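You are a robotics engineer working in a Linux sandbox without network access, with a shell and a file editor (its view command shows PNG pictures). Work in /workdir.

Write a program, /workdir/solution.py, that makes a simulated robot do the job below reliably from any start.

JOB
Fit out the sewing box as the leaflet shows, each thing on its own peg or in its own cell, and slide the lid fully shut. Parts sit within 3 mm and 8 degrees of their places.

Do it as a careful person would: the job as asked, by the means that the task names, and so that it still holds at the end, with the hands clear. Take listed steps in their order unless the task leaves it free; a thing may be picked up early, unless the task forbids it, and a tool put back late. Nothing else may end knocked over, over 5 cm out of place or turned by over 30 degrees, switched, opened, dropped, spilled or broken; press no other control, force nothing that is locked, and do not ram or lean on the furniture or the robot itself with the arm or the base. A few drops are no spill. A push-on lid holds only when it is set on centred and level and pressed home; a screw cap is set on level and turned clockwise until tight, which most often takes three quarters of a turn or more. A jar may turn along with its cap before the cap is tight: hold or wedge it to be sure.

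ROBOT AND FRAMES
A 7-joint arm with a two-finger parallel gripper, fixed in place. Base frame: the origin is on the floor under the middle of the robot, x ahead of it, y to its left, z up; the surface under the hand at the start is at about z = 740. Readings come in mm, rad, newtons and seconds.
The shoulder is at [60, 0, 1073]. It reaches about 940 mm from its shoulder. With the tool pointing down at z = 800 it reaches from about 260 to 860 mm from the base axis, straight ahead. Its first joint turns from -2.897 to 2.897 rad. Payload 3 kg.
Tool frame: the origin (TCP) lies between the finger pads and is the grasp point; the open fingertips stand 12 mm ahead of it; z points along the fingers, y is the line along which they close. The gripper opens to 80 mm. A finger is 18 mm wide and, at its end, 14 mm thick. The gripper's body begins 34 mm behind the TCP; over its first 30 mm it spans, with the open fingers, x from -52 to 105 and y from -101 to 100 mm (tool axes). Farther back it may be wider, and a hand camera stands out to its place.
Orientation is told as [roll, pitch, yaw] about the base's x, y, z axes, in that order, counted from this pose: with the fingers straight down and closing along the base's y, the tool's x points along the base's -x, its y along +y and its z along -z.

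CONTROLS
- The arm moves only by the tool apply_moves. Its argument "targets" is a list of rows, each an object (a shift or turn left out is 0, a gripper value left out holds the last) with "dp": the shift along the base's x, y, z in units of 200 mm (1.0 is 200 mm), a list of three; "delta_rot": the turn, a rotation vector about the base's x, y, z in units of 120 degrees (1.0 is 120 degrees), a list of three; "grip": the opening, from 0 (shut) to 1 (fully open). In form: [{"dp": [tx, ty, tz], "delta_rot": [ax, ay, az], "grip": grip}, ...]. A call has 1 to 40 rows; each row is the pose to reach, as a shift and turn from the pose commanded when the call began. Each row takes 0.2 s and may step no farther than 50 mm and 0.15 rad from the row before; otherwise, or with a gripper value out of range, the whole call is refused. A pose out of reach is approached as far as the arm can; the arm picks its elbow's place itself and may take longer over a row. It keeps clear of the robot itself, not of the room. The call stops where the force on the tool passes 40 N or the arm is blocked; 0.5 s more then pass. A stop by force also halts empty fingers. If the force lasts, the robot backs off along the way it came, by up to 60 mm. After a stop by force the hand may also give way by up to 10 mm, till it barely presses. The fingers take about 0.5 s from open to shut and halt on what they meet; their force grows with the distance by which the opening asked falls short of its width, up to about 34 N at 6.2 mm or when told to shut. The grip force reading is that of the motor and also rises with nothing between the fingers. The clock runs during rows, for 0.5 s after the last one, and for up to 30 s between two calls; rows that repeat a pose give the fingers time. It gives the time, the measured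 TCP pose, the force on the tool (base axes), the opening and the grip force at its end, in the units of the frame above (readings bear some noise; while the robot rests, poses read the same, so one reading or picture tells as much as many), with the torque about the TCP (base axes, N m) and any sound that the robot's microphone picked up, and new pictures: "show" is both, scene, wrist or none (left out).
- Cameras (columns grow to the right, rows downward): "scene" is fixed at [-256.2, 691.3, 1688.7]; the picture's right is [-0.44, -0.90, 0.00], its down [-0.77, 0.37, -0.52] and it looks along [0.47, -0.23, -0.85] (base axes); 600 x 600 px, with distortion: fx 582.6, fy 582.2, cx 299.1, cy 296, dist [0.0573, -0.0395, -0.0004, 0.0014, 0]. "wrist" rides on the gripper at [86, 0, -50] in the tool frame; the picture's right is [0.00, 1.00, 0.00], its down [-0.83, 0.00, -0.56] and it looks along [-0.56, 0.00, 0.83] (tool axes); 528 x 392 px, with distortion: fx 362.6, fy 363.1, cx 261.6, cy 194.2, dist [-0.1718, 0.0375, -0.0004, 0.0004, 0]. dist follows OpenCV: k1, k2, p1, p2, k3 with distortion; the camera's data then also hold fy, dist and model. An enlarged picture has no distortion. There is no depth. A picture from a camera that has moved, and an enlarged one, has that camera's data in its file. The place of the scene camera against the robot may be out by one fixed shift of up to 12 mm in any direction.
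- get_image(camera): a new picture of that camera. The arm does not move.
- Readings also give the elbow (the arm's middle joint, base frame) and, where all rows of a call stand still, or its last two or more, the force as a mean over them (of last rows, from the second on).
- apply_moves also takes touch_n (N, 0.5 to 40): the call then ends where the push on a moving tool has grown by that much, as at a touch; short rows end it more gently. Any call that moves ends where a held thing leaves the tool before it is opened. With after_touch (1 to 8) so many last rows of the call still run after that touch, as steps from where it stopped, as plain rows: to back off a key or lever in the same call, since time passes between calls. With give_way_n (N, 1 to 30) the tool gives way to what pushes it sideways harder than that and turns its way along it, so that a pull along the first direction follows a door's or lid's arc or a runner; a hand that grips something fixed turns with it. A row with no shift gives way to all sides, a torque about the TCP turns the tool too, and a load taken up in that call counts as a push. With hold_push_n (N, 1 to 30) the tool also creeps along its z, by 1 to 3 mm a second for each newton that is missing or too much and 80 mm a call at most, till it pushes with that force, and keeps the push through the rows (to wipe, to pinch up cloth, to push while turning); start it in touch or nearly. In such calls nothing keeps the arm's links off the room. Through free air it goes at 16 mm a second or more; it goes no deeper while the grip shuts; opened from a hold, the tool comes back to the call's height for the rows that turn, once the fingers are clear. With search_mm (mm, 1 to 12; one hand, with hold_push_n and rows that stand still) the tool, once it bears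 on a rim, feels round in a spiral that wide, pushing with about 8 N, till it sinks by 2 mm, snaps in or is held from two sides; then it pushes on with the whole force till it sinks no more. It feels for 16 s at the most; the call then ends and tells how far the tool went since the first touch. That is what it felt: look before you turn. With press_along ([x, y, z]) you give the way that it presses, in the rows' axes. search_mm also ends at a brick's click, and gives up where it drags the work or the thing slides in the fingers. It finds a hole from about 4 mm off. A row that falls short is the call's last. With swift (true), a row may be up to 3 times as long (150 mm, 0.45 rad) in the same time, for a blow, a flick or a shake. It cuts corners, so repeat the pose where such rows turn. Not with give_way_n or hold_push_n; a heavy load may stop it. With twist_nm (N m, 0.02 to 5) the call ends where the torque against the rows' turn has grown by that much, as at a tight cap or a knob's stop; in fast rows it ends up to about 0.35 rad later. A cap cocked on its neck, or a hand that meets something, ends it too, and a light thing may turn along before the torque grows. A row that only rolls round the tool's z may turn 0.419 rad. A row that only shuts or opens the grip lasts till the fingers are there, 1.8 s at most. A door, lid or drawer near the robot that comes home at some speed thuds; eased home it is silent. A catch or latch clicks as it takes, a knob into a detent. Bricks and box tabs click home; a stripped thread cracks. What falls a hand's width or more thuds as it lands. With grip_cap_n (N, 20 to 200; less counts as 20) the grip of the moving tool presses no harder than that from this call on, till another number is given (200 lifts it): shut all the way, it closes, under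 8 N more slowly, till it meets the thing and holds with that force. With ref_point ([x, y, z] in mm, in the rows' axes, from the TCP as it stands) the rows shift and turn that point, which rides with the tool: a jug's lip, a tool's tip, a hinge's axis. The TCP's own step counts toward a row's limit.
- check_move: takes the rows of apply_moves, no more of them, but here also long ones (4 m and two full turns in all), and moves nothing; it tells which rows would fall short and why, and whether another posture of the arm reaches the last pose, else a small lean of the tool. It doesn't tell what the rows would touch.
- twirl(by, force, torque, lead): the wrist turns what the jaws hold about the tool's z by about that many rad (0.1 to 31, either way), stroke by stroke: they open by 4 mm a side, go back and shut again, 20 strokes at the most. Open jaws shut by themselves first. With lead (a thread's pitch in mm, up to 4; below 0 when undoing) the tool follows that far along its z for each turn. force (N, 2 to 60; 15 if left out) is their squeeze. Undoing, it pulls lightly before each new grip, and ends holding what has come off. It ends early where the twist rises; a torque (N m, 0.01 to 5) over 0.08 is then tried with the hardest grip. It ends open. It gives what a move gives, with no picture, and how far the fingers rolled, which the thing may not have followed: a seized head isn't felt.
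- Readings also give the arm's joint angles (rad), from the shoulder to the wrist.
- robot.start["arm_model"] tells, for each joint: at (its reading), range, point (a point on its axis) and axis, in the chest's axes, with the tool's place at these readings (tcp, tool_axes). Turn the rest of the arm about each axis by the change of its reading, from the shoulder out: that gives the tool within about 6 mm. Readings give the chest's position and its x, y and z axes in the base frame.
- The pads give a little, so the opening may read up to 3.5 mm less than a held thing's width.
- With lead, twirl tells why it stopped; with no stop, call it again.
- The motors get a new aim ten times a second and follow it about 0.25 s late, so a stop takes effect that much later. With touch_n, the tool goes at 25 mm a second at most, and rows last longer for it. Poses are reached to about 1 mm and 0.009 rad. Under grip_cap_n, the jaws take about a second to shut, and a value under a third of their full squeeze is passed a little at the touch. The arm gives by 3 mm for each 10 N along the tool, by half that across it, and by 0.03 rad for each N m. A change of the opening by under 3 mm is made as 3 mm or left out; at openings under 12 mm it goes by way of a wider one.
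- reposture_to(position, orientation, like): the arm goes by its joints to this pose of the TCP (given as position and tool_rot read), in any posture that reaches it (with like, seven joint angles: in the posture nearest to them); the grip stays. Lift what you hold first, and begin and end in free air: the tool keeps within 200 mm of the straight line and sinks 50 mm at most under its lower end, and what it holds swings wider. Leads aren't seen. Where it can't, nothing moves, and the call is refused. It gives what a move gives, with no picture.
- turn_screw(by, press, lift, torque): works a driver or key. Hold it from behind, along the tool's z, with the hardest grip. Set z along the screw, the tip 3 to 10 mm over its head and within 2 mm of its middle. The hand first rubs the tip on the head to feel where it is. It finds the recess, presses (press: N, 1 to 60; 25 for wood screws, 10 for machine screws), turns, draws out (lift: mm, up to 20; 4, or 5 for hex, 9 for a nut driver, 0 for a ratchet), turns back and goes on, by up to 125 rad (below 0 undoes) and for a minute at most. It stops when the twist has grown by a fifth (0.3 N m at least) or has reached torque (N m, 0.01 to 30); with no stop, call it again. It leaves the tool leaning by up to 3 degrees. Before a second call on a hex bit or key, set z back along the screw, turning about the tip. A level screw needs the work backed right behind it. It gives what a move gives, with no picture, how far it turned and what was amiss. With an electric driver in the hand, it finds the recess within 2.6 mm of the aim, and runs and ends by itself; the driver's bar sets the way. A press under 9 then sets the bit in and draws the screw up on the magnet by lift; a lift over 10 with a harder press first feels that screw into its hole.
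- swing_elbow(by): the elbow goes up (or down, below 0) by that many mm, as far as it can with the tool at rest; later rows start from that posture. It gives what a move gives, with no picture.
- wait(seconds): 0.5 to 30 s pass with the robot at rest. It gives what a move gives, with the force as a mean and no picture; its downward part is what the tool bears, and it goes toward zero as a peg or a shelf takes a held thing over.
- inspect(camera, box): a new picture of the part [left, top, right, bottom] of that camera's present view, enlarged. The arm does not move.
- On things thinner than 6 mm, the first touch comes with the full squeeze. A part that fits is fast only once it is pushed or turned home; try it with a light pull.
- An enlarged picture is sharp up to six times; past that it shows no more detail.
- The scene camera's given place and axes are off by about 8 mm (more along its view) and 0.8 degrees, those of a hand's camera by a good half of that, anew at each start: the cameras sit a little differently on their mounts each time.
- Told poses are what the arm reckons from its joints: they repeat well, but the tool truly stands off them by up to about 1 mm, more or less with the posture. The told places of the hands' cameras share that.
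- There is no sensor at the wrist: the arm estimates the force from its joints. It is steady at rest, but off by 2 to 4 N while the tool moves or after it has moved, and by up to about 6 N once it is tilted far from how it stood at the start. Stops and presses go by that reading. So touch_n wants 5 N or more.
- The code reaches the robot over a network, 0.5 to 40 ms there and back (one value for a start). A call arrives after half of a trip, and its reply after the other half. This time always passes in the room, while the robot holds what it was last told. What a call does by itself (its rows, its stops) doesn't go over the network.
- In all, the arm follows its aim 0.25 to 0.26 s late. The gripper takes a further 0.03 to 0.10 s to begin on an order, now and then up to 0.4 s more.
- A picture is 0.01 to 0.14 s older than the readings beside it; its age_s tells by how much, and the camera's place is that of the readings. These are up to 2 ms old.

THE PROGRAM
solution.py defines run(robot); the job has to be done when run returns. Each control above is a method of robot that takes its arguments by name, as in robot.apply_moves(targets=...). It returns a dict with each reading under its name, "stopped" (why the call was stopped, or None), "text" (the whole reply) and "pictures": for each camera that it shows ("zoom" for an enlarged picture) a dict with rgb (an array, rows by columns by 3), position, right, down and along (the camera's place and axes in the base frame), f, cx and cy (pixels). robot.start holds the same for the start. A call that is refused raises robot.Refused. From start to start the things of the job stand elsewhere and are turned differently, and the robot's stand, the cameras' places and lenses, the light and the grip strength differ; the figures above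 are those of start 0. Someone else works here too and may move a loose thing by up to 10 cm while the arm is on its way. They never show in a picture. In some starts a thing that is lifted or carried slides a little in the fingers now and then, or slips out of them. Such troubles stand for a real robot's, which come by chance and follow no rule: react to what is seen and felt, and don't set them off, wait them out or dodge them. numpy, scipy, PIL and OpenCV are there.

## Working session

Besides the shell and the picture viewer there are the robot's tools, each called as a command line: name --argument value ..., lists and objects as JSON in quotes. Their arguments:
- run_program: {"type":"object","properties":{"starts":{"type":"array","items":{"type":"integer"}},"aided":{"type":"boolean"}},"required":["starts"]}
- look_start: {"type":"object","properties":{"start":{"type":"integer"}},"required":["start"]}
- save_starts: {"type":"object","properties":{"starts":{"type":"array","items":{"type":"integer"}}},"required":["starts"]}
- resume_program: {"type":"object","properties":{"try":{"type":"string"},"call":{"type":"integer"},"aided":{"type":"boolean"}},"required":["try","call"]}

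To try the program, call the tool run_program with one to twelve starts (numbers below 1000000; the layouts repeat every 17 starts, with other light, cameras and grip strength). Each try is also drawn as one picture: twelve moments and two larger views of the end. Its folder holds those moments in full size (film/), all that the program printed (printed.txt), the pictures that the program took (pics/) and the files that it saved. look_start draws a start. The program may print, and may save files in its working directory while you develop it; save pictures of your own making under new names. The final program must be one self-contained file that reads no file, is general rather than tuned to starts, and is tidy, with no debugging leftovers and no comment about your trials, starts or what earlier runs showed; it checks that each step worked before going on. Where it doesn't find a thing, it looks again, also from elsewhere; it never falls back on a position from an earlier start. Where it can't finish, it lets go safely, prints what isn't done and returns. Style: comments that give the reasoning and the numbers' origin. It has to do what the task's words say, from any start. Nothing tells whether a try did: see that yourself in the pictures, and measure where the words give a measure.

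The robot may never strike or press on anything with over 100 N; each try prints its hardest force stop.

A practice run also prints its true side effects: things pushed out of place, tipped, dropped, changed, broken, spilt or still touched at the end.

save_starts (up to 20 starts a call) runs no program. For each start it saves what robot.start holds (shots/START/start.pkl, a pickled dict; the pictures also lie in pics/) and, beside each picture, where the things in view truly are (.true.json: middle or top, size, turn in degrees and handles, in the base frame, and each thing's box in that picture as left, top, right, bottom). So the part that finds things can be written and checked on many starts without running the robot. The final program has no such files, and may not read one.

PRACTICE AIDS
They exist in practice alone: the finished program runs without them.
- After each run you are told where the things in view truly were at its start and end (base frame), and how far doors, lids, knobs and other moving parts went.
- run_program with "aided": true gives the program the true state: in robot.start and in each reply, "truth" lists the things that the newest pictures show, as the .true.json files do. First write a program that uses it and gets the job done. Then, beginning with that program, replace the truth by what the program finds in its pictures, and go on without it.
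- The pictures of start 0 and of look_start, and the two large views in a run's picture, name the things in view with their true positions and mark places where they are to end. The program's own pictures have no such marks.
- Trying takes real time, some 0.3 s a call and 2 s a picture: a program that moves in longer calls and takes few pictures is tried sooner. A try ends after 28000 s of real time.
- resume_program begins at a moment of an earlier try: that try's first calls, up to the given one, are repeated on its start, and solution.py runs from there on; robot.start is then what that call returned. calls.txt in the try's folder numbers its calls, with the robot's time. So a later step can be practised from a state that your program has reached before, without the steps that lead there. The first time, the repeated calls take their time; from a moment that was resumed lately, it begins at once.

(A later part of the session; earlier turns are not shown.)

```bash
cd /workdir && ls && wc -l src/*.py dev/*.py && cat build.py && cat src/a_head.py src/b_shapes.py
```

```text
build.py
dev
exp
meas
mont.py
pics
runs
shots
solution.py
src
start0
trace.txt
v
    88 src/a_head.py
   280 src/b_shapes.py
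   321 src/c_vision.py
   349 src/d_things.py
   204 src/e_arm.py
   302 src/f_bench.py
   412 src/g_job.py
    10 dev/chk.py
    29 dev/lib.py
    81 dev/p1.py
    41 dev/p2.py
   136 dev/p3.py
    21 dev/rp.py
     3 dev/sub.py
    13 dev/t1.py
    34 dev/t2.py
    12 dev/t3.py
    27 dev/t4.py
    22 dev/t5.py
     9 dev/t6.py
    18 dev/t7.py
    14 dev/t8.py
    12 dev/t9.py
    91 dev/trace.py
    17 dev/u1.py
     8 dev/u2.py
    22 dev/u3.py
     5 dev/u4.py
    16 dev/u5.py
    11 dev/u6.py
    20 dev/u7.py
    10 dev/u8.py
    13 dev/u9.py
  2651 total
import sys,glob
s=''.join(open(f).read() for f in sorted(glob.glob('/workdir/src/*.py')))
if len(sys.argv)>1:
    s+='\n_ONLY = %s\n'%(sys.argv[2] if len(sys.argv)>2 else None)+open('/workdir/dev/trace.py').read()
    for f in sys.argv[3:]: s+=open(f).read()
compile(s,'solution.py','exec'); open('/workdir/solution.py','w').write(s); print(len(s.split('\n')),'lines')
"""Fit out the sewing box as its leaflet shows and slide the lid shut.

Every thing is known by its shape.  The wrist camera is first calibrated on
the box; then each part is found by colour and outline, taken, measured again
in the fingers, and set in.  A part that lies on its side or too far out is
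first stood up on a free spot of the board.  After each step a new picture has
to show the part in its place, or the step is done again.

Lengths are in mm and poses are 4 x 4 matrices.  Sizes are those of the kit's
parts, measured in enlarged pictures.
"""
import contextlib
import itertools
from functools import cached_property, lru_cache

import cv2
import numpy as np
from numpy.linalg import inv, norm
from scipy.spatial.transform import Rotation

X, Y, Z = np.eye(3)
DOWN = np.diag([-1.0, 1, -1, 1])        # the tool's axes when its orientation reads zero
TIP = 12.0                              # the fingertips stand so far ahead of the TCP
RANDOM = np.random.default_rng(0)


# ---------------------------------------------------------------- geometry

def shift(x=0.0, y=0.0, z=0.0):
    pose = np.eye(4)
    pose[:3, 3] = x, y, z
    return pose


def turn(axis, degrees):
    pose = np.eye(4)
    pose[:3, :3] = Rotation.from_rotvec(np.radians(degrees) * axis).as_matrix()
    return pose


def frame(x_axis, y_axis, z_axis, origin):
    """A pose from its axes, which are squared up as they may be rounded."""
    pose = shift(*origin)
    pose[:3, :3] = Rotation.from_matrix(np.c_[x_axis, y_axis, z_axis]).as_matrix()
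    return pose


def carry(pose, points):
    return np.asarray(points, float) @ pose[:3, :3].T + pose[:3, 3]


def nudge(pose, step, about):
    """The pose shifted by step[:3] and turned by step[3:] (rad) about a point."""
    move = np.eye(4)
    move[:3, :3] = Rotation.from_rotvec(step[3:]).as_matrix()
    move[:3, 3] = about + step[:3] - move[:3, :3] @ about
    return move @ pose


def unit(v):
    v = np.asarray(v, float)
    return v / (norm(v, axis=-1, keepdims=True) + 1e-12)


def rotvec(start, end):
    return Rotation.from_matrix(end[:3, :3] @ start[:3, :3].T).as_rotvec()


def angle(a, b):
    return np.degrees(np.arccos(np.clip(unit(a) @ unit(b), -1, 1)))


def heading(v):
    return np.degrees(np.arctan2(v[1], v[0]))


def wrap(degrees):
    return (degrees + 180) % 360 - 180


def ramp(values, zero, one):
    return np.clip((values - zero) / (one - zero), 0, 1)


def grid(*axes):
    return np.stack(np.meshgrid(*axes, indexing="ij"), -1).reshape(-1, len(axes))


# ------------------------------------------------------------------ shapes

class Shape:
    """A thing as bricks and turned bodies, with z = 0 at its foot and z up.

    Edges are kept as samples: point, direction, the normals of the two faces
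    that meet there, and whether the edge shows when both faces do.
    """

    def __init__(self, step):
        self.step = step
        self.edges = np.zeros((0, 13))
        self.flanks = np.zeros((0, 5))      # x, y, radius, z, slope on turned bodies
        self.solids = np.zeros((0, 7))      # low corner, high corner, 1 if round

    def line(self, a, b, face, other, sharp=True):
        a, b = np.array(a, float), np.array(b, float)
        count = max(1, round(norm(b - a) / self.step))
        points = a + np.outer((np.arange(count) + 0.5) / count, b - a)
        rest = np.tile(np.r_[unit(b - a), face, other, sharp], (count, 1))
        self.edges = np.vstack([self.edges, np.c_[points, rest]])
        return self

    def ring(self, radius, z, at=(0, 0), face=(0, 1), other=(0, 1), sharp=True):
        """A circle; its faces' normals are given as (outward, upward)."""
        count = max(10, round(2 * np.pi * radius / self.step))
        t = np.arange(count) * 2 * np.pi / count
        out = np.c_[np.cos(t), np.sin(t), 0 * t]
        samples = np.c_[radius * out + [*at, z], np.cross(Z, out), face[0] * out + face[1] * Z,
                        other[0] * out + other[1] * Z, np.full(count, sharp)]
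        self.edges = np.vstack([self.edges, samples])
        return self

    def solid(self, xs, ys, zs, is_round=False):
        spans = np.sort([xs, ys, zs])
        self.solids = np.vstack([self.solids, np.r_[spans[:, 0], spans[:, 1], is_round]])
        return self

    def brick(self, xs, ys, zs):
        spans, axes = np.sort([xs, ys, zs]).astype(float), np.eye(3)
        for i, p, q in itertools.product(range(3), (0, 1), (0, 1)):
            j, k = (i + 1) % 3, (i + 2) % 3
            base = spans[j, p] * axes[j] + spans[k, q] * axes[k]
            self.line(base + spans[i, 0] * axes[i], base + spans[i, 1] * axes[i],
                      (2 * p - 1) * axes[j], (2 * q - 1) * axes[k])
        return self.solid(xs, ys, zs)

    def rib(self, place, foot, top):
        """One side of a groove for a divider; place(across, out, z) tells where it stands."""
        origin = np.array(place(0, 0, 0))
        across, out = place(1, 0, 0) - origin, place(0, 1, 0) - origin
        section = [(2.85, foot), (6.75, foot), (6.75, top), (4.3, top), (2.85, top - 4)]
        faces = [-Z, across, Z, unit(1.45 * Z - 4 * across), -across]
        for i, (a, z) in enumerate(section):
            b, next_z = section[(i + 1) % 5]
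            self.line(place(a, 5, z), place(b, 5, next_z), out, faces[i])
            self.line(place(a, 0, z), place(a, 5, z), faces[i - 1], faces[i], i < 4)
        for a, z in ((2.85, top - 4), (4.3, top)):
            self.solid(*np.c_[place(a, 0, foot), place(6.75, 5, z)])
        return self

    def lathe(self, profile, at=(0, 0), smooth=()):
        """A turned body from (radius, z) points, foot first; smooth ones are no creases."""
        faces = [(0, -1)]
        for (r0, z0), (r1, z1) in itertools.pairwise(profile):
            faces.append(unit([z1 - z0, r0 - r1]))
            if z1 > z0:
                count = max(1, round((z1 - z0) / self.step))
                self.flanks = np.vstack([self.flanks] + [
                    [*at, r0 + t * (r1 - r0), z0 + t * (z1 - z0), (r1 - r0) / (z1 - z0)]
                    for t in (np.arange(count) + 0.5) / count])
                r = min(r0, r1)
                self.solid((at[0] - r, at[0] + r), (at[1] - r, at[1] + r), (z0, z1), True)
        faces.append((0, 1))
        for i, (radius, z) in enumerate(profile):
            self.ring(radius, z, at, faces[i], faces[i + 1], i not in smooth)
        return self

    @cached_property
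    def middle(self):
        return (self.solids[:, :3].min(0) + self.solids[:, 3:6].max(0)) / 2

    @cached_property
    def radius(self):
        return norm(self.solids[:, 3:6].max(0) - self.middle)

    @cached_property
    def core(self):
        """Points well inside, which show the thing's colour from every side."""
        sizes = self.solids[:, 3:6] - self.solids[:, :3]
        picks = RANDOM.choice(len(sizes), 400, p=sizes.prod(1) / sizes.prod(1).sum())
        room = np.maximum(sizes[picks] / 2 - 1.5, 0)
        room[:, :2] *= np.where(self.solids[picks, 6:] > 0, 0.7, 1)
        return self.solids[picks, :3] + sizes[picks] / 2 + room * RANDOM.uniform(-1, 1, (400, 3))

    @cached_property
    def skin(self):
        """About 60 points spread over its surface, for testing the room round it."""
        bricks = [grid(*np.linspace(s[:3], s[3:6], 3).T) for s in self.solids if not s[6]]
        points = np.vstack([self.edges[:, :3], *bricks])
        picks = [points[0]]
        while len(picks) < 60:
            picks.append(points[norm(points[:, None] - picks, axis=2).min(1).argmax()])
        return np.array(picks)

    def distance(self, points, most):
        """How far each point is from the shape (below 0 inside it), up to most."""
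        gaps = np.full(len(points), float(most))
        low, high = self.solids[:, :3] - most, self.solids[:, 3:6] + most
        near = np.nonzero(((points > low.min(0)) & (points < high.max(0))).all(1))[0]
        if not len(near):
            return gaps
        x, y, z = points[near].T
        close = ((low < points[near].max(0)) & (high > points[near].min(0))).all(1)
        for x0, y0, z0, x1, y1, z1, is_round in self.solids[close]:
            a, b, c = np.maximum(x0 - x, x - x1), np.maximum(y0 - y, y - y1), np.maximum(z0 - z, z - z1)
            if is_round:
                a, b = np.hypot(x - (x0 + x1) / 2, y - (y0 + y1) / 2) - (x1 - x0) / 2, -np.inf
            outside = np.sqrt(sum(np.maximum(d, 0) ** 2 for d in (a, b, c)))
            gaps[near] = np.minimum(gaps[near], outside + np.minimum(np.maximum(np.maximum(a, b), c), 0))
        return gaps

    @lru_cache(maxsize=3000)
    def sketch(self, direction):
        """A few samples of the outline from a rounded direction, for a quick search."""
        points, ways, _ = self.outline(self.middle + 300 * unit(direction))
        few = RANDOM.permutation(len(points))[:int(60 + self.radius)]
        return np.array([points[few], points[few] + 0.1 * ways[few]])

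    def spans(self, points, ways, skin):
        """Where each line enters and leaves each solid, shrunk by skin."""
        low, high = self.solids[:, :3] + skin, self.solids[:, 3:6] - skin
        ways = np.where(abs(ways) < 1e-6, 1e-6, ways)
        enter, leave = -np.inf, np.inf
        for i in range(3):
            a = (low[:, i] - points[:, i, None]) / ways[:, i, None]
            b = (high[:, i] - points[:, i, None]) / ways[:, i, None]
            enter, leave = np.maximum(enter, np.minimum(a, b)), np.minimum(leave, np.maximum(a, b))
        turned = self.solids[:, 6] > 0
        if turned.any():
            off = points[:, None, :2] - (low + high)[turned, :2] / 2
            a = (ways[:, :2] ** 2).sum(1)[:, None]
            b = (off * ways[:, None, :2]).sum(2)
            c = (off ** 2).sum(2) - ((high - low)[turned, 0] / 2) ** 2
            root = np.sqrt(np.maximum(b * b - a * c, 0))
            enter[:, turned] = np.maximum(enter[:, turned], (-b - root) / a)
            leave[:, turned] = np.minimum(leave[:, turned], (-b + root) / a)
        return enter, leave

    def hides(self, points, eye, skin=0.15):
        enter, leave = self.spans(points, unit(eye - points), skin)
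        reach = norm(eye - points, axis=1)[:, None]
        return ((leave > enter + 1e-6) & (leave > 0.6) & (enter < reach)).any(1)

    def outline(self, eye):
        """The edges seen from eye: points, directions, and outward normals,
        which are zero except on the outer contour."""
        e = self.edges
        sight = eye - e[:, :3]
        front, other = (e[:, 6:9] * sight).sum(1) > 0, (e[:, 9:12] * sight).sum(1) > 0
        rows = np.c_[e[:, :6], (e[:, 6:9] + e[:, 9:12]) * (front != other)[:, None]]
        rows = [rows[(front != other) | (front & (e[:, 12] > 0))]]
        # A turned body's contour runs where its surface is edge-on to the eye.
        x, y, r, z, slope = self.flanks.T
        cosine = (r + slope * (eye[2] - z)) / (np.hypot(eye[0] - x, eye[1] - y) + 1e-9)
        for side in (-1, 1):
            t = np.arctan2(eye[1] - y, eye[0] - x) + side * np.arccos(np.clip(cosine, -1, 1))
            c, s = np.cos(t), np.sin(t)
            along = unit(np.c_[slope * c, slope * s, np.ones_like(t)])
            rows.append(np.c_[x + r * c, y + r * s, z, along, c, s, -slope][abs(cosine) < 1])
        rows = np.vstack(rows)
        enter, leave = self.spans(rows[:, :3], unit(eye - rows[:, :3]), 0.15)
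        crossed = leave > enter + 1e-6
        rows[crossed.any(1), 6:] = 0
        rows = rows[~(crossed & (leave > 0.6)).any(1)]
        return rows[:, :3], rows[:, 3:6], rows[:, 6:]


# The box's own frame: x toward the open end, y toward the pegs at the back.
FLOOR, SILL, RIM = 6.0, 49.5, 59.0
PEG_XS, PEG_Y, POST_X, POST_SEAT, PEG_TOP = (-84, -42, 0, 42), 43.0, 84.0, 22.0, 33.7
LONG_Y, SHORT_X, CELL_X, CELL_Y, DIVIDER_HEIGHT = 15.0, 37.0, 74.75, -27.5, 34.0
PINS, BLOCK_TOP, PIN_TOP = [(x, y) for y in (19, -19) for x in (-15.5, 15.5)], 17.0, 29.0
KNOB_X, LID_HALF, MOUTH_X, GROOVE_LENGTH = 48.0, 115.5, 118.0, 232.0
TABLE, BOARD_HALF, BOARD_HEIGHT = 740.0, (360.0, 185.0), 9.0
SLOT_XS, SLOT_FLOOR = (-50, 0, 50), 6.0


def box_shape():
    box = Shape(3.0)
    for s in (-1, 1):
        box.line((-118, s * 75.5, RIM), (118, s * 75.5, RIM), Z, s * Y)
        box.line((-110, s * 67.5, RIM), (118, s * 67.5, RIM), Z, -s * Y)
        box.line((-110, s * 67.5, FLOOR), (110, s * 67.5, FLOOR), Z, -s * Y)
        box.line((s * 110, -67.5, FLOOR), (s * 110, 67.5, FLOOR), Z, -s * X)
        box.line((-118, s * 75.5, 0), (118, s * 75.5, 0), -Z, s * Y)
        box.line((s * 118, -75.5, 0), (s * 118, 75.5, 0), -Z, s * X)
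        box.line((118, s * 67.5, RIM), (118, s * 75.5, RIM), Z, X)
        box.line((-114 + s * 4, -67.5, RIM), (-114 + s * 4, 67.5, RIM), Z, s * X)
        box.line((114 + s * 4, -67.5, SILL), (114 + s * 4, 67.5, SILL), Z, s * X)
        box.solid((-118, 118), (s * 67.5, s * 75.5), (0, RIM))
        box.solid((s * 110, s * 118), (-75.5, 75.5), (0, SILL if s > 0 else RIM))
        for t in (-1, 1):
            box.line((t * 118, s * 75.5, 0), (t * 118, s * 75.5, SILL), t * X, s * Y, False)
            box.rib(lambda across, out, z, s=s, t=t: (s * (110 - out), LONG_Y + t * across, z), FLOOR, 39.5)
            box.rib(lambda across, out, z, s=s, t=t: (s * SHORT_X + t * across, out - 67.5, z), FLOOR, 39.5)
    for x in PEG_XS:
        box.lathe([(3, FLOOR), (3, PEG_TOP - 3), (1.8, PEG_TOP)], (x, PEG_Y), smooth=(1,))
    box.lathe([(11, FLOOR), (11, POST_SEAT), (5.5, POST_SEAT), (5.5, 32), (3.5, 36)],
              (POST_X, PEG_Y), smooth=(3,))
    return box.solid((-118, 118), (-75.5, 75.5), (0, FLOOR))


def spool_shape(flange, thread, height, lip, bore):
    spool = Shape(1.5).lathe([(flange, 0), (flange, lip), (thread, lip), (thread, height - lip),
                              (flange, height - lip), (flange, height)], smooth=(1, 2, 3, 4))
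    return spool.ring(bore, height).ring(bore, 0, face=(0, -1), other=(0, -1))


def divider_shape(half, ribs):
    """A 5 mm plate bevelled all round; rib pairs on its -y face open in a funnel at the top."""
    divider, top = Shape(2.5), DIVIDER_HEIGHT
    for s, t in itertools.product((-1, 1), repeat=2):
        z, bevel, corner = top / 2 * (1 + t), unit([0, s * 2.3, t * 0.9]), unit([t, s, 0])
        divider.line((-half, s * 1.6, z), (half, s * 1.6, z), t * Z, bevel)
        divider.line((-half, s * 2.5, z - t * 2.3), (half, s * 2.5, z - t * 2.3), bevel, s * Y)
        divider.line((t * half, s * 1.6, 1), (t * half, s * 1.6, top - 1), t * X, corner, False)
        divider.line((t * (half - 0.9), s * 2.5, 1), (t * (half - 0.9), s * 2.5, top - 1), corner, s * Y, False)
        divider.line((s * half, -1.6, z), (s * half, 1.6, z), t * Z, s * X)
    divider.solid((0.9 - half, half - 0.9), (-2.5, 2.5), (2.3, top - 2.3))
    divider.solid((-half, half), (-1.6, 1.6), (0, top))
    divider.step = 1.5
    for x, side in itertools.product(ribs, (-1, 1)):
        divider.rib(lambda across, out, z, x=x, side=side: (x + side * across, -2.5 - out, z), 0, top - 0.5)
    return divider


def block_shape():
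    block = Shape(2.0).brick((-28, 28), (-33, 33), (0, BLOCK_TOP))
    for pin in PINS:
        block.lathe([(2.6, BLOCK_TOP), (2.6, PIN_TOP - 2), (1.7, PIN_TOP)], pin, smooth=(1,))
    return block


def rack_shape():
    rack = Shape(3.0)
    ends = [-70] + [x + side * 3.4 for x in SLOT_XS for side in (-1, 1)] + [70]
    for xs in zip(ends[::2], ends[1::2]):
        rack.brick(xs, (-22, 22), (0, 18.3))
    return rack.solid((-70, 70), (-22, 22), (0, SLOT_FLOOR))


def lid_shape():
    """The clear plate hardly shows: strip and knob tell its pose."""
    lid = Shape(2.0).brick((107.7, LID_HALF), (-66.3, 66.3), (3, 10))
    lid.solid((-LID_HALF, LID_HALF), (-70.7, 70.7), (0, 3))
    return lid.lathe([(8.7, 3), (8.7, 11.4), (11.9, 11.4), (11.9, 22.1), (11, 23.4)],
                     (KNOB_X, 0), smooth=(1, 4))


def board_shape():
    x, y = BOARD_HALF
    return Shape(1).solid((-x, x), (-y, y), (0, BOARD_HEIGHT))


def thimble_shape():
    thimble = Shape(1.2).lathe([(8.85, 0), (8.85, 3.2), (8.35, 3.2), (7.6, 16), (7, 19), (5, 20.8)],
                               smooth=(1, 2, 3, 4))
    return thimble.ring(7.3, 0, face=(0, -1), other=(0, -1))


def tape_shape():
    return Shape(2.0).lathe([(22, 0), (25, 3), (25, 15), (22, 18)]).ring(7, 18)


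def cushion_shape():
    return Shape(2.0).lathe([(24.8, 0), (24.8, 13.7), (22, 13.7), (24.6, 19), (24.2, 24), (22, 29),
                             (16.5, 33), (8, 35.7)], smooth=(2, 3, 4, 5, 6, 7))
```

```bash
cd /workdir && cat src/c_vision.py src/d_things.py
```

```text
# ---------------------------------------------------------------- pictures

# The wrist camera in the tool frame, from its told place beside the TCP's reading.
MOUNT = frame(Y, (-0.827, 0, -0.5622), (-0.5622, 0, 0.827), (86.2, 0, -50.5))

# Hue from, hue to (degrees) and least saturation, once the board is given its
# usual blue.  Taken from pictures of the kit, with room for shade and glare.
COLOURS = {
    "board": (192, 236, 0.17), "pink": (300, 346, 0.28), "orange": (5, 31, 0.60),
    "green": (100, 175, 0.30), "purple": (243, 290, 0.32), "brass": (20, 100, 0.35),
    "yellow": (39, 62, 0.45), "red": (345, 372, 0.45), "wood": (20, 46, 0.17),
    "brown": (-25, 38, 0.20), "deep blue": (195, 230, 0.30),
}
BOARD_BLUE = np.array([0.725, 0.99, 1.32])
PLAN_HALF, PLAN_STEP = 1200, 2
MARGIN = 40     # px by which a picture grows all round as its distortion is taken out


def finger_shape(opening):
    """Pads, shanks and mounts of both fingers in the tool frame, a little oversize."""
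    fingers = Shape(1)
    for s in (-1, 1):
        for low, high, top, bottom in ((-0.5, 16, -8, 13.5), (4, 22, -16, -8), (9, 28, -40, -16)):
            fingers.solid((-11, 11), (s * (opening / 2 + low), s * (opening / 2 + high)), (top, bottom))
    return fingers


@lru_cache(maxsize=2)
def lens_maps(fx, fy, cx, cy, dist, width, height):
    """Maps that take the distortion out."""
    told = np.array([[fx, 0, cx], [0, fy, cy], [0, 0, 1]])
    plain = np.array([[fx, 0, cx + MARGIN], [0, fx, cy + MARGIN], [0, 0, 1]])
    return cv2.initUndistortRectifyMap(told, np.array(dist), None, plain,
                                       (width + 2 * MARGIN, height + 2 * MARGIN), cv2.CV_32FC1)


def told_pose(picture):
    return frame(picture["right"], picture["down"], picture["along"], picture["position"])


def sample(image, pixels):
    """The image's values at the nearest pixels."""
    u = np.clip(np.rint(pixels[..., 0]).astype(int), 0, image.shape[1] - 1)
    v = np.clip(np.rint(pixels[..., 1]).astype(int), 0, image.shape[0] - 1)
    return image[v, u]


def warmth(rgb):
    return (rgb[..., 0] + rgb[..., 1] - 2 * rgb[..., 2]) / (rgb[..., 0] + rgb[..., 1] + rgb[..., 2] + 10)


class Camera:
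    """What has been learned about a camera: its mount's error and its colour cast."""

    def __init__(self):
        self.error = np.eye(4)
        self.gains = np.ones(3)
        self.table_warmth = 0.0

    def balance(self, pictures):
        pixels = np.vstack([p["rgb"][::4, ::4].reshape(-1, 3) for p in pictures]).astype(float)
        blue = pixels[(pixels[:, 2] > 1.25 * pixels[:, 0] + 5) & (pixels[:, 1] > pixels[:, 0])]
        if len(blue) > 200:
            tint = np.median(blue / blue.mean(1, keepdims=True), axis=0)
            self.gains = BOARD_BLUE / tint
        pixels *= self.gains
        pale = warmth(pixels[pixels.mean(1) > 80])
        if (abs(pale) < 0.06).sum() > 200:
            self.table_warmth = np.median(pale[abs(pale) < 0.06])


class View:
    """One picture, free of distortion, with the pose that it was taken from."""

    def __init__(self, picture, camera, opening=None):
        self.camera = camera
        self.told = told_pose(picture)
        self.tool = self.told @ inv(MOUNT)
        self.fingers = None if opening is None else finger_shape(opening)
        self.f, self.centre = picture["f"], np.array([picture["cx"], picture["cy"]])
        self.rgb = picture["rgb"]
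        height, width = self.rgb.shape[:2]
        rows, columns = np.indices((height, width))
        if "dist" in picture:
            columns, rows = lens_maps(self.f, picture["fy"], *self.centre, tuple(picture["dist"]),
                                      width, height)
            self.rgb = cv2.remap(self.rgb, columns, rows, cv2.INTER_CUBIC, borderMode=cv2.BORDER_REPLICATE)
            self.centre = self.centre + MARGIN
        self.valid = (columns > 2) & (columns < width - 3) & (rows > 2) & (rows < height - 3)
        self.valid[[0, -1]] = self.valid[:, [0, -1]] = False
        self.masks = {}

    @property
    def pose(self):
        return self.told @ self.camera.error

    @property
    def eye(self):
        return self.pose[:3, 3]

    def project(self, points):
        pose = self.pose
        local = (points - pose[:3, 3]) @ pose[:3, :3]
        return self.f * local[..., :2] / np.maximum(local[..., 2:], 1) + self.centre

    def meet(self, pixels, z):
        """Where the lines of sight through these pixels reach height z."""
        rays = np.c_[(pixels - self.centre) / self.f, np.ones(len(pixels))] @ self.pose[:3, :3].T
        return self.eye + rays * (z - self.eye[2]) / np.minimum(rays[:, 2:], -1e-3)

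    def scale(self, point):
        """Pixels per mm at a point."""
        return self.f / max((point - self.eye) @ self.pose[:3, 2], 20)

    def sees(self, points, cover=()):
        """Which points are in the picture and behind neither fingers nor cover."""
        seen = sample(self.valid, self.project(points))
        screens = [(thing.shape, thing.pose) for thing in cover]
        for shape, pose in screens + [(self.fingers, self.tool)] * bool(self.fingers):
            if not seen.any():
                break
            back = inv(pose)
            local, eye = carry(back, points[seen]), carry(back, self.eye)
            if shape is self.fingers or (norm(np.cross(unit(local - eye), shape.middle - eye), axis=1)
                                         < shape.radius).any():
                seen[seen] = ~shape.hides(local, eye)
        return seen

    def from_above(self, image, z):
        """The image laid on the level z, as a plan of the robot's surroundings."""
        corners = np.float32([(0, 0), (400, 0), (400, 300), (0, 300)])
        onto = np.float32((self.meet(corners, z)[:, :2] + PLAN_HALF) / PLAN_STEP)
        size = (2 * PLAN_HALF // PLAN_STEP,) * 2
        return cv2.warpPerspective(image * self.valid, cv2.getPerspectiveTransform(corners, onto), size)

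    @cached_property
    def tones(self):
        """The picture with the root taken, so that edges in shade count too."""
        return cv2.GaussianBlur(np.sqrt(self.rgb.astype(np.float32) + 4), (0, 0), 0.7)

    def mask(self, colour):
        """How much each pixel has this colour, from 0 to 255."""
        if colour not in self.masks:
            rgb = cv2.GaussianBlur(self.rgb, (0, 0), 0.8) * self.camera.gains.astype(np.float32)
            hue, saturation, _ = cv2.split(cv2.cvtColor(rgb, cv2.COLOR_RGB2HSV))
            if colour == "cream":
                # A bobbin is about 0.07 warmer than the table, wood 0.3 or more.
                warmer = warmth(rgb) - self.camera.table_warmth
                share = ramp(warmer, 0.015, 0.04) * ramp(warmer, 0.27, 0.2)
            else:
                low, high, least = COLOURS[colour]
                off = abs(wrap(hue - (low + high) / 2)) - (high - low) / 2
                share = ramp(off, 3, -3) * ramp(saturation, least - 0.06, least + 0.06)
            if colour == "brass":
                share = np.maximum(share, self.rgb[..., 1] > 235)       # it mirrors the lamps
            self.masks[colour] = (255 * share).astype(np.uint8)
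        return self.masks[colour]

    @cached_property
    def plain_board(self):
        """Pixels well inside the board, whose printed grid is no edge of a thing."""
        board = cv2.morphologyEx(self.mask("board"), cv2.MORPH_CLOSE, np.ones((3, 3)))
        return cv2.erode(board, np.ones((5, 5))) > 200

    @cached_property
    def grain(self):
        """Edge normals as complex numbers of twice their angle, for a quick search."""
        gx, gy = (cv2.Sobel(self.tones, cv2.CV_32F, *order, scale=1 / 8) for order in ((1, 0), (0, 1)))
        xx, yy, xy = (gx * gx).sum(2), (gy * gy).sum(2), (gx * gy).sum(2)
        power = xx + yy
        weight = ~self.plain_board / (power + 0.5 * cv2.GaussianBlur(power, (0, 0), 1.5) + 0.08)
        both = cv2.GaussianBlur(np.dstack([xx - yy, 2 * xy]) * weight[..., None], (0, 0), 1.0)
        return both.view(np.complex64)[..., 0]

    def edges_across(self, pixels, normals, reach, most):
        """The strongest edges within reach along each normal: offsets (px) and weights."""
        offsets = np.arange(-np.ceil(reach) - 1, np.ceil(reach) + 1.1, 0.5)
        spots = pixels[:, None] + normals[:, None] * offsets[:, None]
        aside = 1.3 * (normals @ [[0, 1], [-1, 0]])[:, None]
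        left, middle, right = (cv2.remap(self.tones, (spots + s * aside).astype(np.float32), None,
                                         cv2.INTER_LINEAR, borderMode=cv2.BORDER_REPLICATE)
                               for s in (-1, 0, 1))
        mean = (left + middle + right) / 3
        slope = norm(mean[:, 2:] - mean[:, :-2], axis=2)
        askew = norm(left - right, axis=2)[:, 2:-2] / 2.6
        before, peak, after = slope[:, :-2], slope[:, 1:-1], slope[:, 2:]
        where = offsets[2:-2] + 0.25 * (before - after) / np.minimum(before - 2 * peak + after, -1e-6)
        weight = peak ** 2 / (peak ** 2 + 4 * askew ** 2 + 0.05) * (0.6 + 0.4 * np.tanh(peak))
        weight *= (peak >= before) & (peak > after) & ~sample(self.plain_board, spots[:, 2:-2])
        best = np.argsort(-weight, axis=1)[:, :most]
        weight = np.take_along_axis(weight, best, 1)
        return np.where(weight > 0, np.take_along_axis(where, best, 1), 0), weight


# ------------------------------------------------------------ fitting poses

class Match:
    """A shape's outline in one view, with the picture's edges found near it."""

    def __init__(self, view, shape, pose, cover, reach):
        points, ways, outward = shape.outline(carry(inv(pose), view.eye))
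        points, ways = carry(pose, points), ways @ pose[:3, :3].T
        pixels = view.project(points)
        tangents = view.project(points + 0.1 * ways) - pixels
        centre = carry(pose, shape.middle)
        self.view, self.scale = view, view.scale(centre)
        keep = view.sees(points, cover) & (norm(tangents, axis=1) > 0.025 * self.scale)
        self.count = keep.sum()
        if not self.count:
            return
        self.pixels, self.points = pixels[keep], points[keep]
        normals = unit(tangents[keep]) @ [[0, 1], [-1, 0]]
        side = (view.project(self.points + 0.1 * outward[keep] @ pose[:3, :3].T) - self.pixels) * normals
        self.normals = normals
        self.outward = normals * np.sign(side.sum(1).round(6))[:, None]
        span = max(2.0, reach * self.scale)
        self.offsets, self.weights = view.edges_across(self.pixels, normals, span, 3 + int(span / 3))
        # How each sample moves along its normal (px) as the pose is nudged.
        axes = view.pose[:3, :3]
        local = (self.points - view.eye) @ axes
        pull = np.c_[normals, -(normals * local[:, :2]).sum(1) / local[:, 2]] * view.f / local[:, 2:]
        self.by_camera = -np.c_[pull, np.cross(local, pull)]
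        pull = pull @ axes.T
        self.by_pose = np.c_[pull, np.cross(self.points - centre, pull)]

    def nearest(self, moved, width):
        """Each sample's likeliest edge after moving so far: its offset and weight."""
        weights = self.weights * np.exp(-0.5 * ((self.offsets - moved[:, None]) / width) ** 2)
        best = np.arange(self.count), weights.argmax(1)
        return self.offsets[best], weights[best]

    def width(self, mm):
        return np.hypot(0.6, mm * self.scale)


def match_all(views, shape, pose, cover, reach):
    matches = [Match(view, shape, pose, cover, reach) for view in views]
    return [match for match in matches if match.count]


def best_step(matches, spread, reach):
    """The nudge that lays the outline best on the edges, by shrinking random search.

    Plain descent would catch on the wrong one of two parallel edges.
    """
    mean, root = np.zeros(6), np.eye(6)
    picks = [RANDOM.permutation(m.count)[:500 // len(matches)] for m in matches]
    for mm in reach * np.array([0.25, 0.18, 0.12, 0.08, 0.05, 0.04]):
        trials = mean + RANDOM.normal(size=(700, 6)) @ root.T
        score = -0.5 * (trials ** 2).sum(1)
        for m, pick in zip(matches, picks):
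            pitch = m.width(mm) / 2
            bins = np.arange(-reach * m.scale - 4, reach * m.scale + 4, pitch)
            near = np.exp(-0.125 * ((m.offsets[pick, None] - bins[:, None]) / pitch) ** 2)
            table = (m.weights[pick, None] * near).max(2)
            moved = trials @ (m.by_pose[pick] @ spread).T
            index = np.clip(np.rint((moved - bins[0]) / pitch).astype(int), 0, len(bins) - 1)
            score += table[np.arange(len(pick)), index].sum(1)
        elite = trials[np.argsort(-score)[:30]]
        mean, root = elite[:10].mean(0), np.linalg.cholesky(1.5 * np.cov(elite.T) + 1e-4 * np.eye(6))
    return spread @ mean


def spread_of(shifts, degrees, along=np.eye(3), about=np.eye(3), lever=np.zeros(3)):
    """How far a pose may be off, along three axes and about three, as a matrix.
    The lever runs from the point that the thing turns about to its middle."""
    spread = np.zeros((6, 6))
    spread[:3, :3], spread[3:, 3:] = along * shifts, about * np.radians(degrees)
    spread[:3, 3:] = np.cross(spread[3:, 3:].T, lever).T
    return spread


def refine(shape, pose, views, spread, cover=()):
    """The pose near the given one that fits the views' edges best."""
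    reach = min(16.0, 2.2 * max(norm(spread[:3], 2), shape.radius * norm(spread[3:], 2)))
    total = np.zeros(6)
    while reach > 2.5:
        matches = match_all(views, shape, pose, cover, reach)
        if not matches:
            return pose
        step = best_step(matches, spread * (1 if not total.any() else 0.3), reach)
        pose, total = nudge(pose, step, carry(pose, shape.middle)), total + step
        reach *= 0.3
    for mm in (0.6, 0.3, 0.2):
        matches = match_all(views, shape, pose, cover, 3 * mm)
        # Neighbouring samples err together, so each counts as good to 1.5 px only.
        prior = inv(spread @ spread.T) * 1.5 ** 2
        step = np.zeros(6)
        for _ in range(3):
            left, right = prior.copy(), -prior @ total
            for m in matches:
                offsets, weights = m.nearest(m.by_pose @ step, m.width(mm))
                left += m.by_pose.T * weights @ m.by_pose
                right += m.by_pose.T * weights @ offsets
            step = np.linalg.solve(left, right)
        pose, total = nudge(pose, step, carry(pose, shape.middle)), total + step
    return pose


def calibrate(camera, shape, pose, views, cover=()):
    """Learn the camera's error on its mount from a thing seen with the hand turned
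    in several ways; gives the thing's pose.  Each view is first fitted alone,
    because the error (up to about 10 mm and 0.8 degrees) puts them at odds."""
    alone = [refine(shape, pose, [view], spread_of(6, 1), cover) for view in views]
    prior = np.diag(np.r_[[30] * 3, [0.003, 0.003, 0.2], [10] * 3, [0.02] * 3] ** -2.0)
    for mm in (0.6, 0.6, 0.4, 0.3, 0.2):
        left, right, centre = prior.copy(), np.zeros(12), carry(pose, shape.middle)
< truncated lines 308-402 >
..., colour, rests, wobble=7, twins=(), alike=(), above=0, grips=()):
        self.name, self.shape, self.colour, self.grips = name, shape, colour, grips
        self.wobble, self.twins, self.alike = wobble, twins, list(alike) or [np.eye(4)]
        self.core = shape.core[shape.core[:, 2] > above][:40]
        self.stances = [self.grounded(stance) for stance in stances(*rests)]
        self.usual = rests[0][3]
        self.is_round = self.usual == 1
        # For each stance a point near the middle, then a dozen more to test for colour.
        anchor = self.core[norm(self.core - self.core.mean(0), axis=1).argmin()]
        self.probes = np.array([carry(stance, np.vstack([anchor, self.core[:12]])) for stance in self.stances])

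    def grounded(self, stance):
        return shift(z=-carry(stance, self.shape.edges[:, :3])[:, 2].min()) @ stance


UPRIGHT, LEANING = (X, 0, 0, 1), (X, 20, 360, 8)
SPOOL_RESTS = [UPRIGHT, LEANING, (X, 44, 360, 12), (X, 70, 360, 12), (X, 90, 180, 12)]
SPINS = stances((X, 0, 360, 24))
UPRIGHT_POSE, LYING_POSE = np.eye(4), turn(Y, -90)
TILTS = (-45, -30, -15, 0, 15, 30, 45)


def spool_kind(name, colour, flange, thread, height, lip, bore):
    either_end = SPINS + [spin @ half_turn(Y, height / 2) for spin in SPINS]
    return Kind(name, spool_shape(flange, thread, height, lip, bore), colour, SPOOL_RESTS,
                alike=either_end, grips=barrel_grips(2 * flange, 0, height, TILTS) + end_grips(flange, height))


DIVIDER_TURNS = [half_turn(axis, DIVIDER_HEIGHT / 2) for axis in (X, Y, Z)]
BOX = Kind("box", box_shape(), "brown", [(X, 0, 180, 60)], (0.1, 0.1, 1.5), [half_turn(Z)], above=20)
RACK = Kind("divider holder", rack_shape(), "wood", [(X, 0, 180, 45)], (1, 1, 2))
# The knob is off the lid's middle: only pads before and behind it keep the nose from sinking.
LID = Kind("lid", lid_shape(), "brown", [(X, 0, 360, 120)], 1.5, above=3,
           grips=barrel_grips(23.8, 11.4, 22.1, TILTS[1:-1], (90, 270), (KNOB_X, 0)))
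LONG = Kind("long divider", divider_shape(109.5, (-SHORT_X, SHORT_X)), "wood",
            [(X, 0, 180, 72), (X, -90, 180, 72)], (6, 2, 1.5), DIVIDER_TURNS,
            grips=divider_grips((0, -18, 18), (-SHORT_X, SHORT_X)))
SHORT = Kind("short divider", divider_shape(39.5, ()), "wood", [(X, 0, 180, 36), (X, 90, 180, 30)], (5, 3, 3),
             alike=[np.eye(4)] + DIVIDER_TURNS, grips=divider_grips((0, -12, 12)))
BLOCK = Kind("bobbin block", block_shape(), "wood", [(X, 0, 180, 30)], 4,
             alike=[np.eye(4), half_turn(Z)], grips=block_grips())
REELS = [spool_kind(f"{colour} reel", colour, 12.95, 12.1, 34, 2, 3.9)
         for colour in ("pink", "orange", "green", "purple")]
BOBBIN = spool_kind("bobbin", "cream", 10.1, 9.3, 11.7, 1, 3.1)
THIMBLE = Kind("thimble", thimble_shape(), "brass", [UPRIGHT, LEANING, (X, 86, 360, 24), (X, 180, 0, 1)], 7,
               [half_turn(X, 10.4)], SPINS, grips=barrel_grips(16.5, 1, 17, TILTS + (-135, 135)))
TAPE = Kind("tape measure", tape_shape(), "yellow", [UPRIGHT, LEANING, (X, 90, 180, 12)],
            grips=barrel_grips(50, 3, 15, TILTS[1:-1], range(0, 360, 10)))
CUSHION = Kind("pincushion", cushion_shape(), "red", [UPRIGHT, LEANING, (X, 90, 360, 16)], above=17,
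               alike=stances((X, 0, 360, 36)), grips=barrel_grips(49.6, 0, 13.7, TILTS))


class Thing:
    def __init__(self, shape, pose):
        self.shape, self.pose = shape, pose

    @property
    def middle(self):
        return carry(self.pose, self.shape.middle)


def distance(things, points, most):
    """How far each point is from the nearest of the things, up to most."""
    flat = points.reshape(-1, 3)
    gaps, low, high = np.full(len(flat), float(most)), flat.min(0), flat.max(0)
    for thing in things:
        if norm(np.clip(thing.middle, low, high) - thing.middle) < thing.shape.radius + most:
            gaps = np.minimum(gaps, thing.shape.distance(carry(inv(thing.pose), flat), most))
    return gaps.reshape(points.shape[:-1])


class Part(Thing):
    """A thing of a known kind; its pose is None while it is not found."""

    def __init__(self, kind):
        super().__init__(kind.shape, None)
        self.kind = kind


# --------------------------------------------------------------- searching

# A true thing has a likeness of 0.4 to 0.8; chance fits mostly stay under 0.3.
LIKELY, SURE = 0.3, 0.42


def likeness(kind, pose, views, cover=()):
    """From 0 to 1, how well the views bear out such a thing at this pose: its edges
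    are there, its colour fills it, and that colour ends at its contour."""
    edges, inside, outside = [], [], []
    for m in match_all(views, kind.shape, pose, cover, 1.0):
        # Edges of a rare direction count for more, or any two parallel lines would do.
        ways = np.rint(np.angle(m.normals @ [1, 1j]) * 4 / np.pi).astype(int) % 4
        shares = np.bincount(ways)[ways] ** -0.5
        edges.append(m.nearest(np.zeros(m.count), m.width(0.3))[1] * shares / shares.mean())
        mask, core = m.view.mask(kind.colour), carry(pose, kind.core)
        inside.append(sample(mask, m.view.project(core[m.view.sees(core, cover)])) / 255)
        outside.append(1 - sample(mask, m.pixels + m.outward * (2 + m.scale))[m.outward.any(1)] / 255)
    if not edges:
        return 0.0
    edges, inside, outside = map(np.concatenate, (edges, inside, outside))
    if len(inside) < 4 or len(outside) < 5:
        return 0.0
    return edges.sum() / (len(edges) + 10) * min(1.0, inside.mean() / 0.8) * (0.45 + 0.55 * outside.mean())


def propose(kind, count, view, level, allowed, cover):
    """Rough poses, with scores, where one view shows something like this kind resting
    at the given level in one of its first count stances; allowed(points) limits where."""
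    mask, shape, probes = view.mask(kind.colour), kind.shape, kind.probes[:count]
    scale = view.scale(view.meet(view.centre[None], level)[0])
    size = 2 * round(4 * scale) + 1
    seeds = cv2.morphologyEx(mask, cv2.MORPH_OPEN, np.ones((3, 3)))
    seeds = (cv2.morphologyEx(seeds, cv2.MORPH_CLOSE, np.ones((size, size))) > 128) & view.valid
    stride = max(1, round(0.8 * shape.step * scale))
    pixels = np.argwhere(seeds[::stride, ::stride])[:, ::-1] * stride
    if not len(pixels):
        return []
    points = view.meet(pixels, level + shape.middle[2])
    keep = allowed(points)
    pixels = pixels[keep][view.sees(points[keep], cover)]

    def flat(offsets):
        return np.rint(offsets).astype(int) @ [1, mask.shape[1]]

    # Within a small tile of the picture, a moved thing is just a moved outline.
    tiles, found = (pixels // (64 * max(1, scale))) @ [1, 100], []
    for tile in np.unique(tiles):
        spots = pixels[tiles == tile]
        origin = spots.mean(0)
        anchors = view.meet(np.tile(origin, (count, 1)), level + probes[:, 0, 2:])
        moves = anchors - probes[:, 0]
        offsets = flat(view.project(probes[:, 1:] + moves[:, None]) - origin)
        filled = mask.take(flat(spots)[:, None] + offsets[:, None], mode="clip").mean(2) / 255
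        for i in np.nonzero(filled.max(1) > 0.7)[0]:
            pose, good = shift(*moves[i]) @ kind.stances[i], filled[i] > 0.7
            sight = unit((view.eye - carry(pose, shape.middle)) @ pose[:3, :3])
            starts, ends = view.project(carry(pose, shape.sketch(tuple(np.rint(8 * sight)))))
            ways = unit(ends - starts) @ [1, 1j]
            grain = view.grain.take(flat(spots[good])[:, None] + flat(starts - origin), mode="clip")
            score = filled[i, good] * np.maximum(-(grain * ways.conj() ** 2).real, 0).mean(1)
            best = view.meet(spots[good][[score.argmax()]], anchors[i, 2])[0]
            found.append((score.max(), shift(*(best - anchors[i])) @ pose, view))
    return found


def best_variant(kind, pose, views, cover):
    """Of the pose, its twins and the nearest plain rest, the one that fits best,
    with its likeness.  The less likely ones have to fit clearly better."""
    shape, poses = kind.shape, [pose]
    if kind is LONG:
        # Its long edges fit as well when it is slid along them.
        slid = [pose @ shift(x) @ ends for x in np.arange(-40, 40, 2) for ends in (np.eye(4), half_turn(Z))]
        best = max(slid, key=lambda p: likeness(kind, p, views[:2], cover))
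        poses = [refine(shape, best, views, spread_of(1, (2, 0.5, 0.5), about=best[:3, :3]), cover)]
    poses += [refine(shape, poses[0] @ twin, views, spread_of(0.8, 30 / shape.radius), cover) for twin in kind.twins]
    score, pose = max(((likeness(kind, p, views, cover) * (0.9 if p[2, 2] < -0.5 else 1), p) for p in poses),
                      key=lambda pair: pair[0])
    up = pose[2, :3]
    rest = min((np.sign(up[2] + 1e-9) * Z, unit([up[0], up[1], 0])), key=lambda axis: angle(axis, up))
    if angle(rest, up) < 20:
        lean = unit(np.cross(pose[:3, :3] @ rest, Z)) * np.radians(angle(rest, up))
        level = nudge(pose, np.r_[0, 0, 0, lean], carry(pose, shape.middle))
        level = refine(shape, level, views, spread_of(1, (0.02, 0.02, 60 / shape.radius)), cover)
        if (level_score := likeness(kind, level, views, cover)) > 0.93 * score:
            return max(score, level_score), level
    return score, pose


def search(kind, views, levels, allowed, cover=(), wanted=1):
    """Poses of things of this kind in the views, as (likeness, pose), best first.
    The unusual stances are tried only if the usual ones leave a doubt."""
    shape, found = kind.shape, []
    for count in sorted({kind.usual, len(kind.stances)}):
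        rough = [guess for view in views for level in levels
                 for guess in propose(kind, count, view, level, allowed, cover)]
        rough.sort(key=lambda guess: -guess[0])
        tried = []
        for score, pose, view in rough:
            if len(tried) == 4 + 4 * wanted or score < 0.4 * rough[0][0]:
                break
            middle = carry(pose, shape.middle)
            near = [other for other in tried if norm(carry(other, shape.middle) - middle) < 0.6 * shape.radius]
            sure = [other for like, other in found if like > SURE]
            if (len(near) >= 3 or any(norm(rotvec(other, pose)) < 0.05 for other in near)
                    or any(norm(carry(other, shape.middle) - middle) < 0.6 * shape.radius for other in sure)):
                continue
            tried.append(pose)
            seeing = [v for v in views if v.sees(carry(pose, kind.core), cover).mean() > 0.4]
            seeing = sorted(seeing, key=lambda v: (v is not view, -v.scale(middle)))[:4]
            # One view leaves the distance open: the thing may stand a board's height lower.
            sight = unit(middle - view.eye)
            across = unit(np.cross(sight, view.pose[:3, 0]))
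            axes = np.c_[across, np.cross(sight, across), sight]
            pose = refine(shape, pose, seeing, spread_of((1.5, 1.5, 6), kind.wobble, axes, pose[:3, :3]), cover)
            if (distance(cover, carry(pose, kind.core), 1) < 0).mean() < 0.3 \
                    and likeness(kind, pose, seeing, cover) > LIKELY / 2:
                found = distinct(kind, found + [best_variant(kind, pose, seeing, cover)])
            if sum(like > SURE for like, _ in found) >= wanted:
                return found
    return found


def distinct(kind, found):
    """The finds, best first, without those that overlap a better one."""
    kept = []
    for score, pose in sorted(found, key=lambda pair: -pair[0]):
        others = [Thing(kind.shape, other) for _, other in kept]
        if (distance(others, carry(pose, kind.core), 3) < 2).mean() < 0.2:
            kept.append((score, pose))
    return kept


def plan_points(views, colours, z, least_area):
    """Points of the level z in big patches that most views show in these colours."""
    share = sum(view.from_above(np.maximum.reduce([view.mask(c) for c in colours]), z).astype(np.float32)
                for view in views)
    seen = sum(view.from_above(np.full_like(view.valid, 255, np.uint8), z).astype(np.float32) for view in views)
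    patches = cv2.morphologyEx(np.uint8(share > 0.6 * seen + 1), cv2.MORPH_OPEN, np.ones((5, 5)))
    _, labels, stats, _ = cv2.connectedComponentsWithStats(patches)
    big = stats[:, cv2.CC_STAT_AREA] * PLAN_STEP ** 2 > least_area
    return np.argwhere(big[labels] & (labels > 0))[:, ::-1] * PLAN_STEP - PLAN_HALF


def find_board(views, top):
    """The blue board's pose, with y away from the robot; None if too little shows."""
    points = plan_points(views, ["deep blue"], top, 12000)
    if len(points) * PLAN_STEP ** 2 < 60000:
        return None
    middle, sides, degrees = cv2.minAreaRect(np.float32(points))
    pose = shift(*middle, top - BOARD_HEIGHT) @ turn(Z, degrees + 90 * (sides[0] < sides[1]))
    return pose @ turn(Z, 180 * (pose[:2, 1] @ middle < 0))


def find_clutter(views, board):
    """Coloured heaps far bigger than any part, as 20 mm posts 60 mm high."""
    points = plan_points(views, ["pink", "yellow", "red", "green", "purple"], board[2, 3] + 30, 4000)
    clutter = Shape(1)
    for x, y in np.unique(points // 20, axis=0) * 20:
        clutter.solid((x, x + 20), (y, y + 20), (0, 60))
    return [Thing(clutter, shift(z=board[2, 3]))] if len(points) else []


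def find_leaflet(views, board):
    """The leaflet behind the board, from points of its print that two views share.
    It leans back by 30 degrees and is 400 x 310 mm; all under it counts as solid."""
    sift, points = cv2.SIFT_create(contrastThreshold=0.01), [np.zeros((0, 3))]
    marks = [(view, *sift.detectAndCompute(view.rgb, np.uint8(view.valid))) for view in views]
    for (a, a_keys, a_codes), (b, b_keys, b_codes) in itertools.combinations(marks, 2):
        pairs = cv2.BFMatcher(crossCheck=True).match(a_codes, b_codes)
        u = unit(a.meet(np.array([a_keys[p.queryIdx].pt for p in pairs]), 0) - a.eye)
        v = unit(b.meet(np.array([b_keys[p.trainIdx].pt for p in pairs]), 0) - b.eye)
        normal = np.cross(u, v)
        reach = (np.cross(b.eye - a.eye, v) * normal).sum(1) / (normal ** 2).sum(1)
        points.append((a.eye + u * reach[:, None])[(abs(unit(normal) @ (b.eye - a.eye)) < 1.2) & (reach > 50)])
    points = carry(inv(board), np.vstack(points))
    points = points[(points[:, 2] > 15) & (points[:, 1] > BOARD_HALF[1])]
    faces = [turn(Z, yaw) @ shift(y=foot) @ turn(X, -30)
             for yaw, foot in grid(np.arange(-25, 25, 0.5), np.arange(BOARD_HALF[1], 400, 2))]
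    hits = [carry(inv(face), points) for face in faces]
    hits = [hit[abs(hit[:, 1]) < 2.5, 0] for hit in hits]
    best = np.argmax([len(xs) for xs in hits])
    if len(hits[best]) < 10:
        return []
    # Its ends aren't seen: take all that a sheet covering most of the points could fill.
    low, high = np.percentile(hits[best], (8, 92))
    sheet = Shape(1).solid((min(high - 400, low), max(low + 400, high)), (-2, 150), (0, 315))
    return [Thing(sheet, board @ faces[best])]
```

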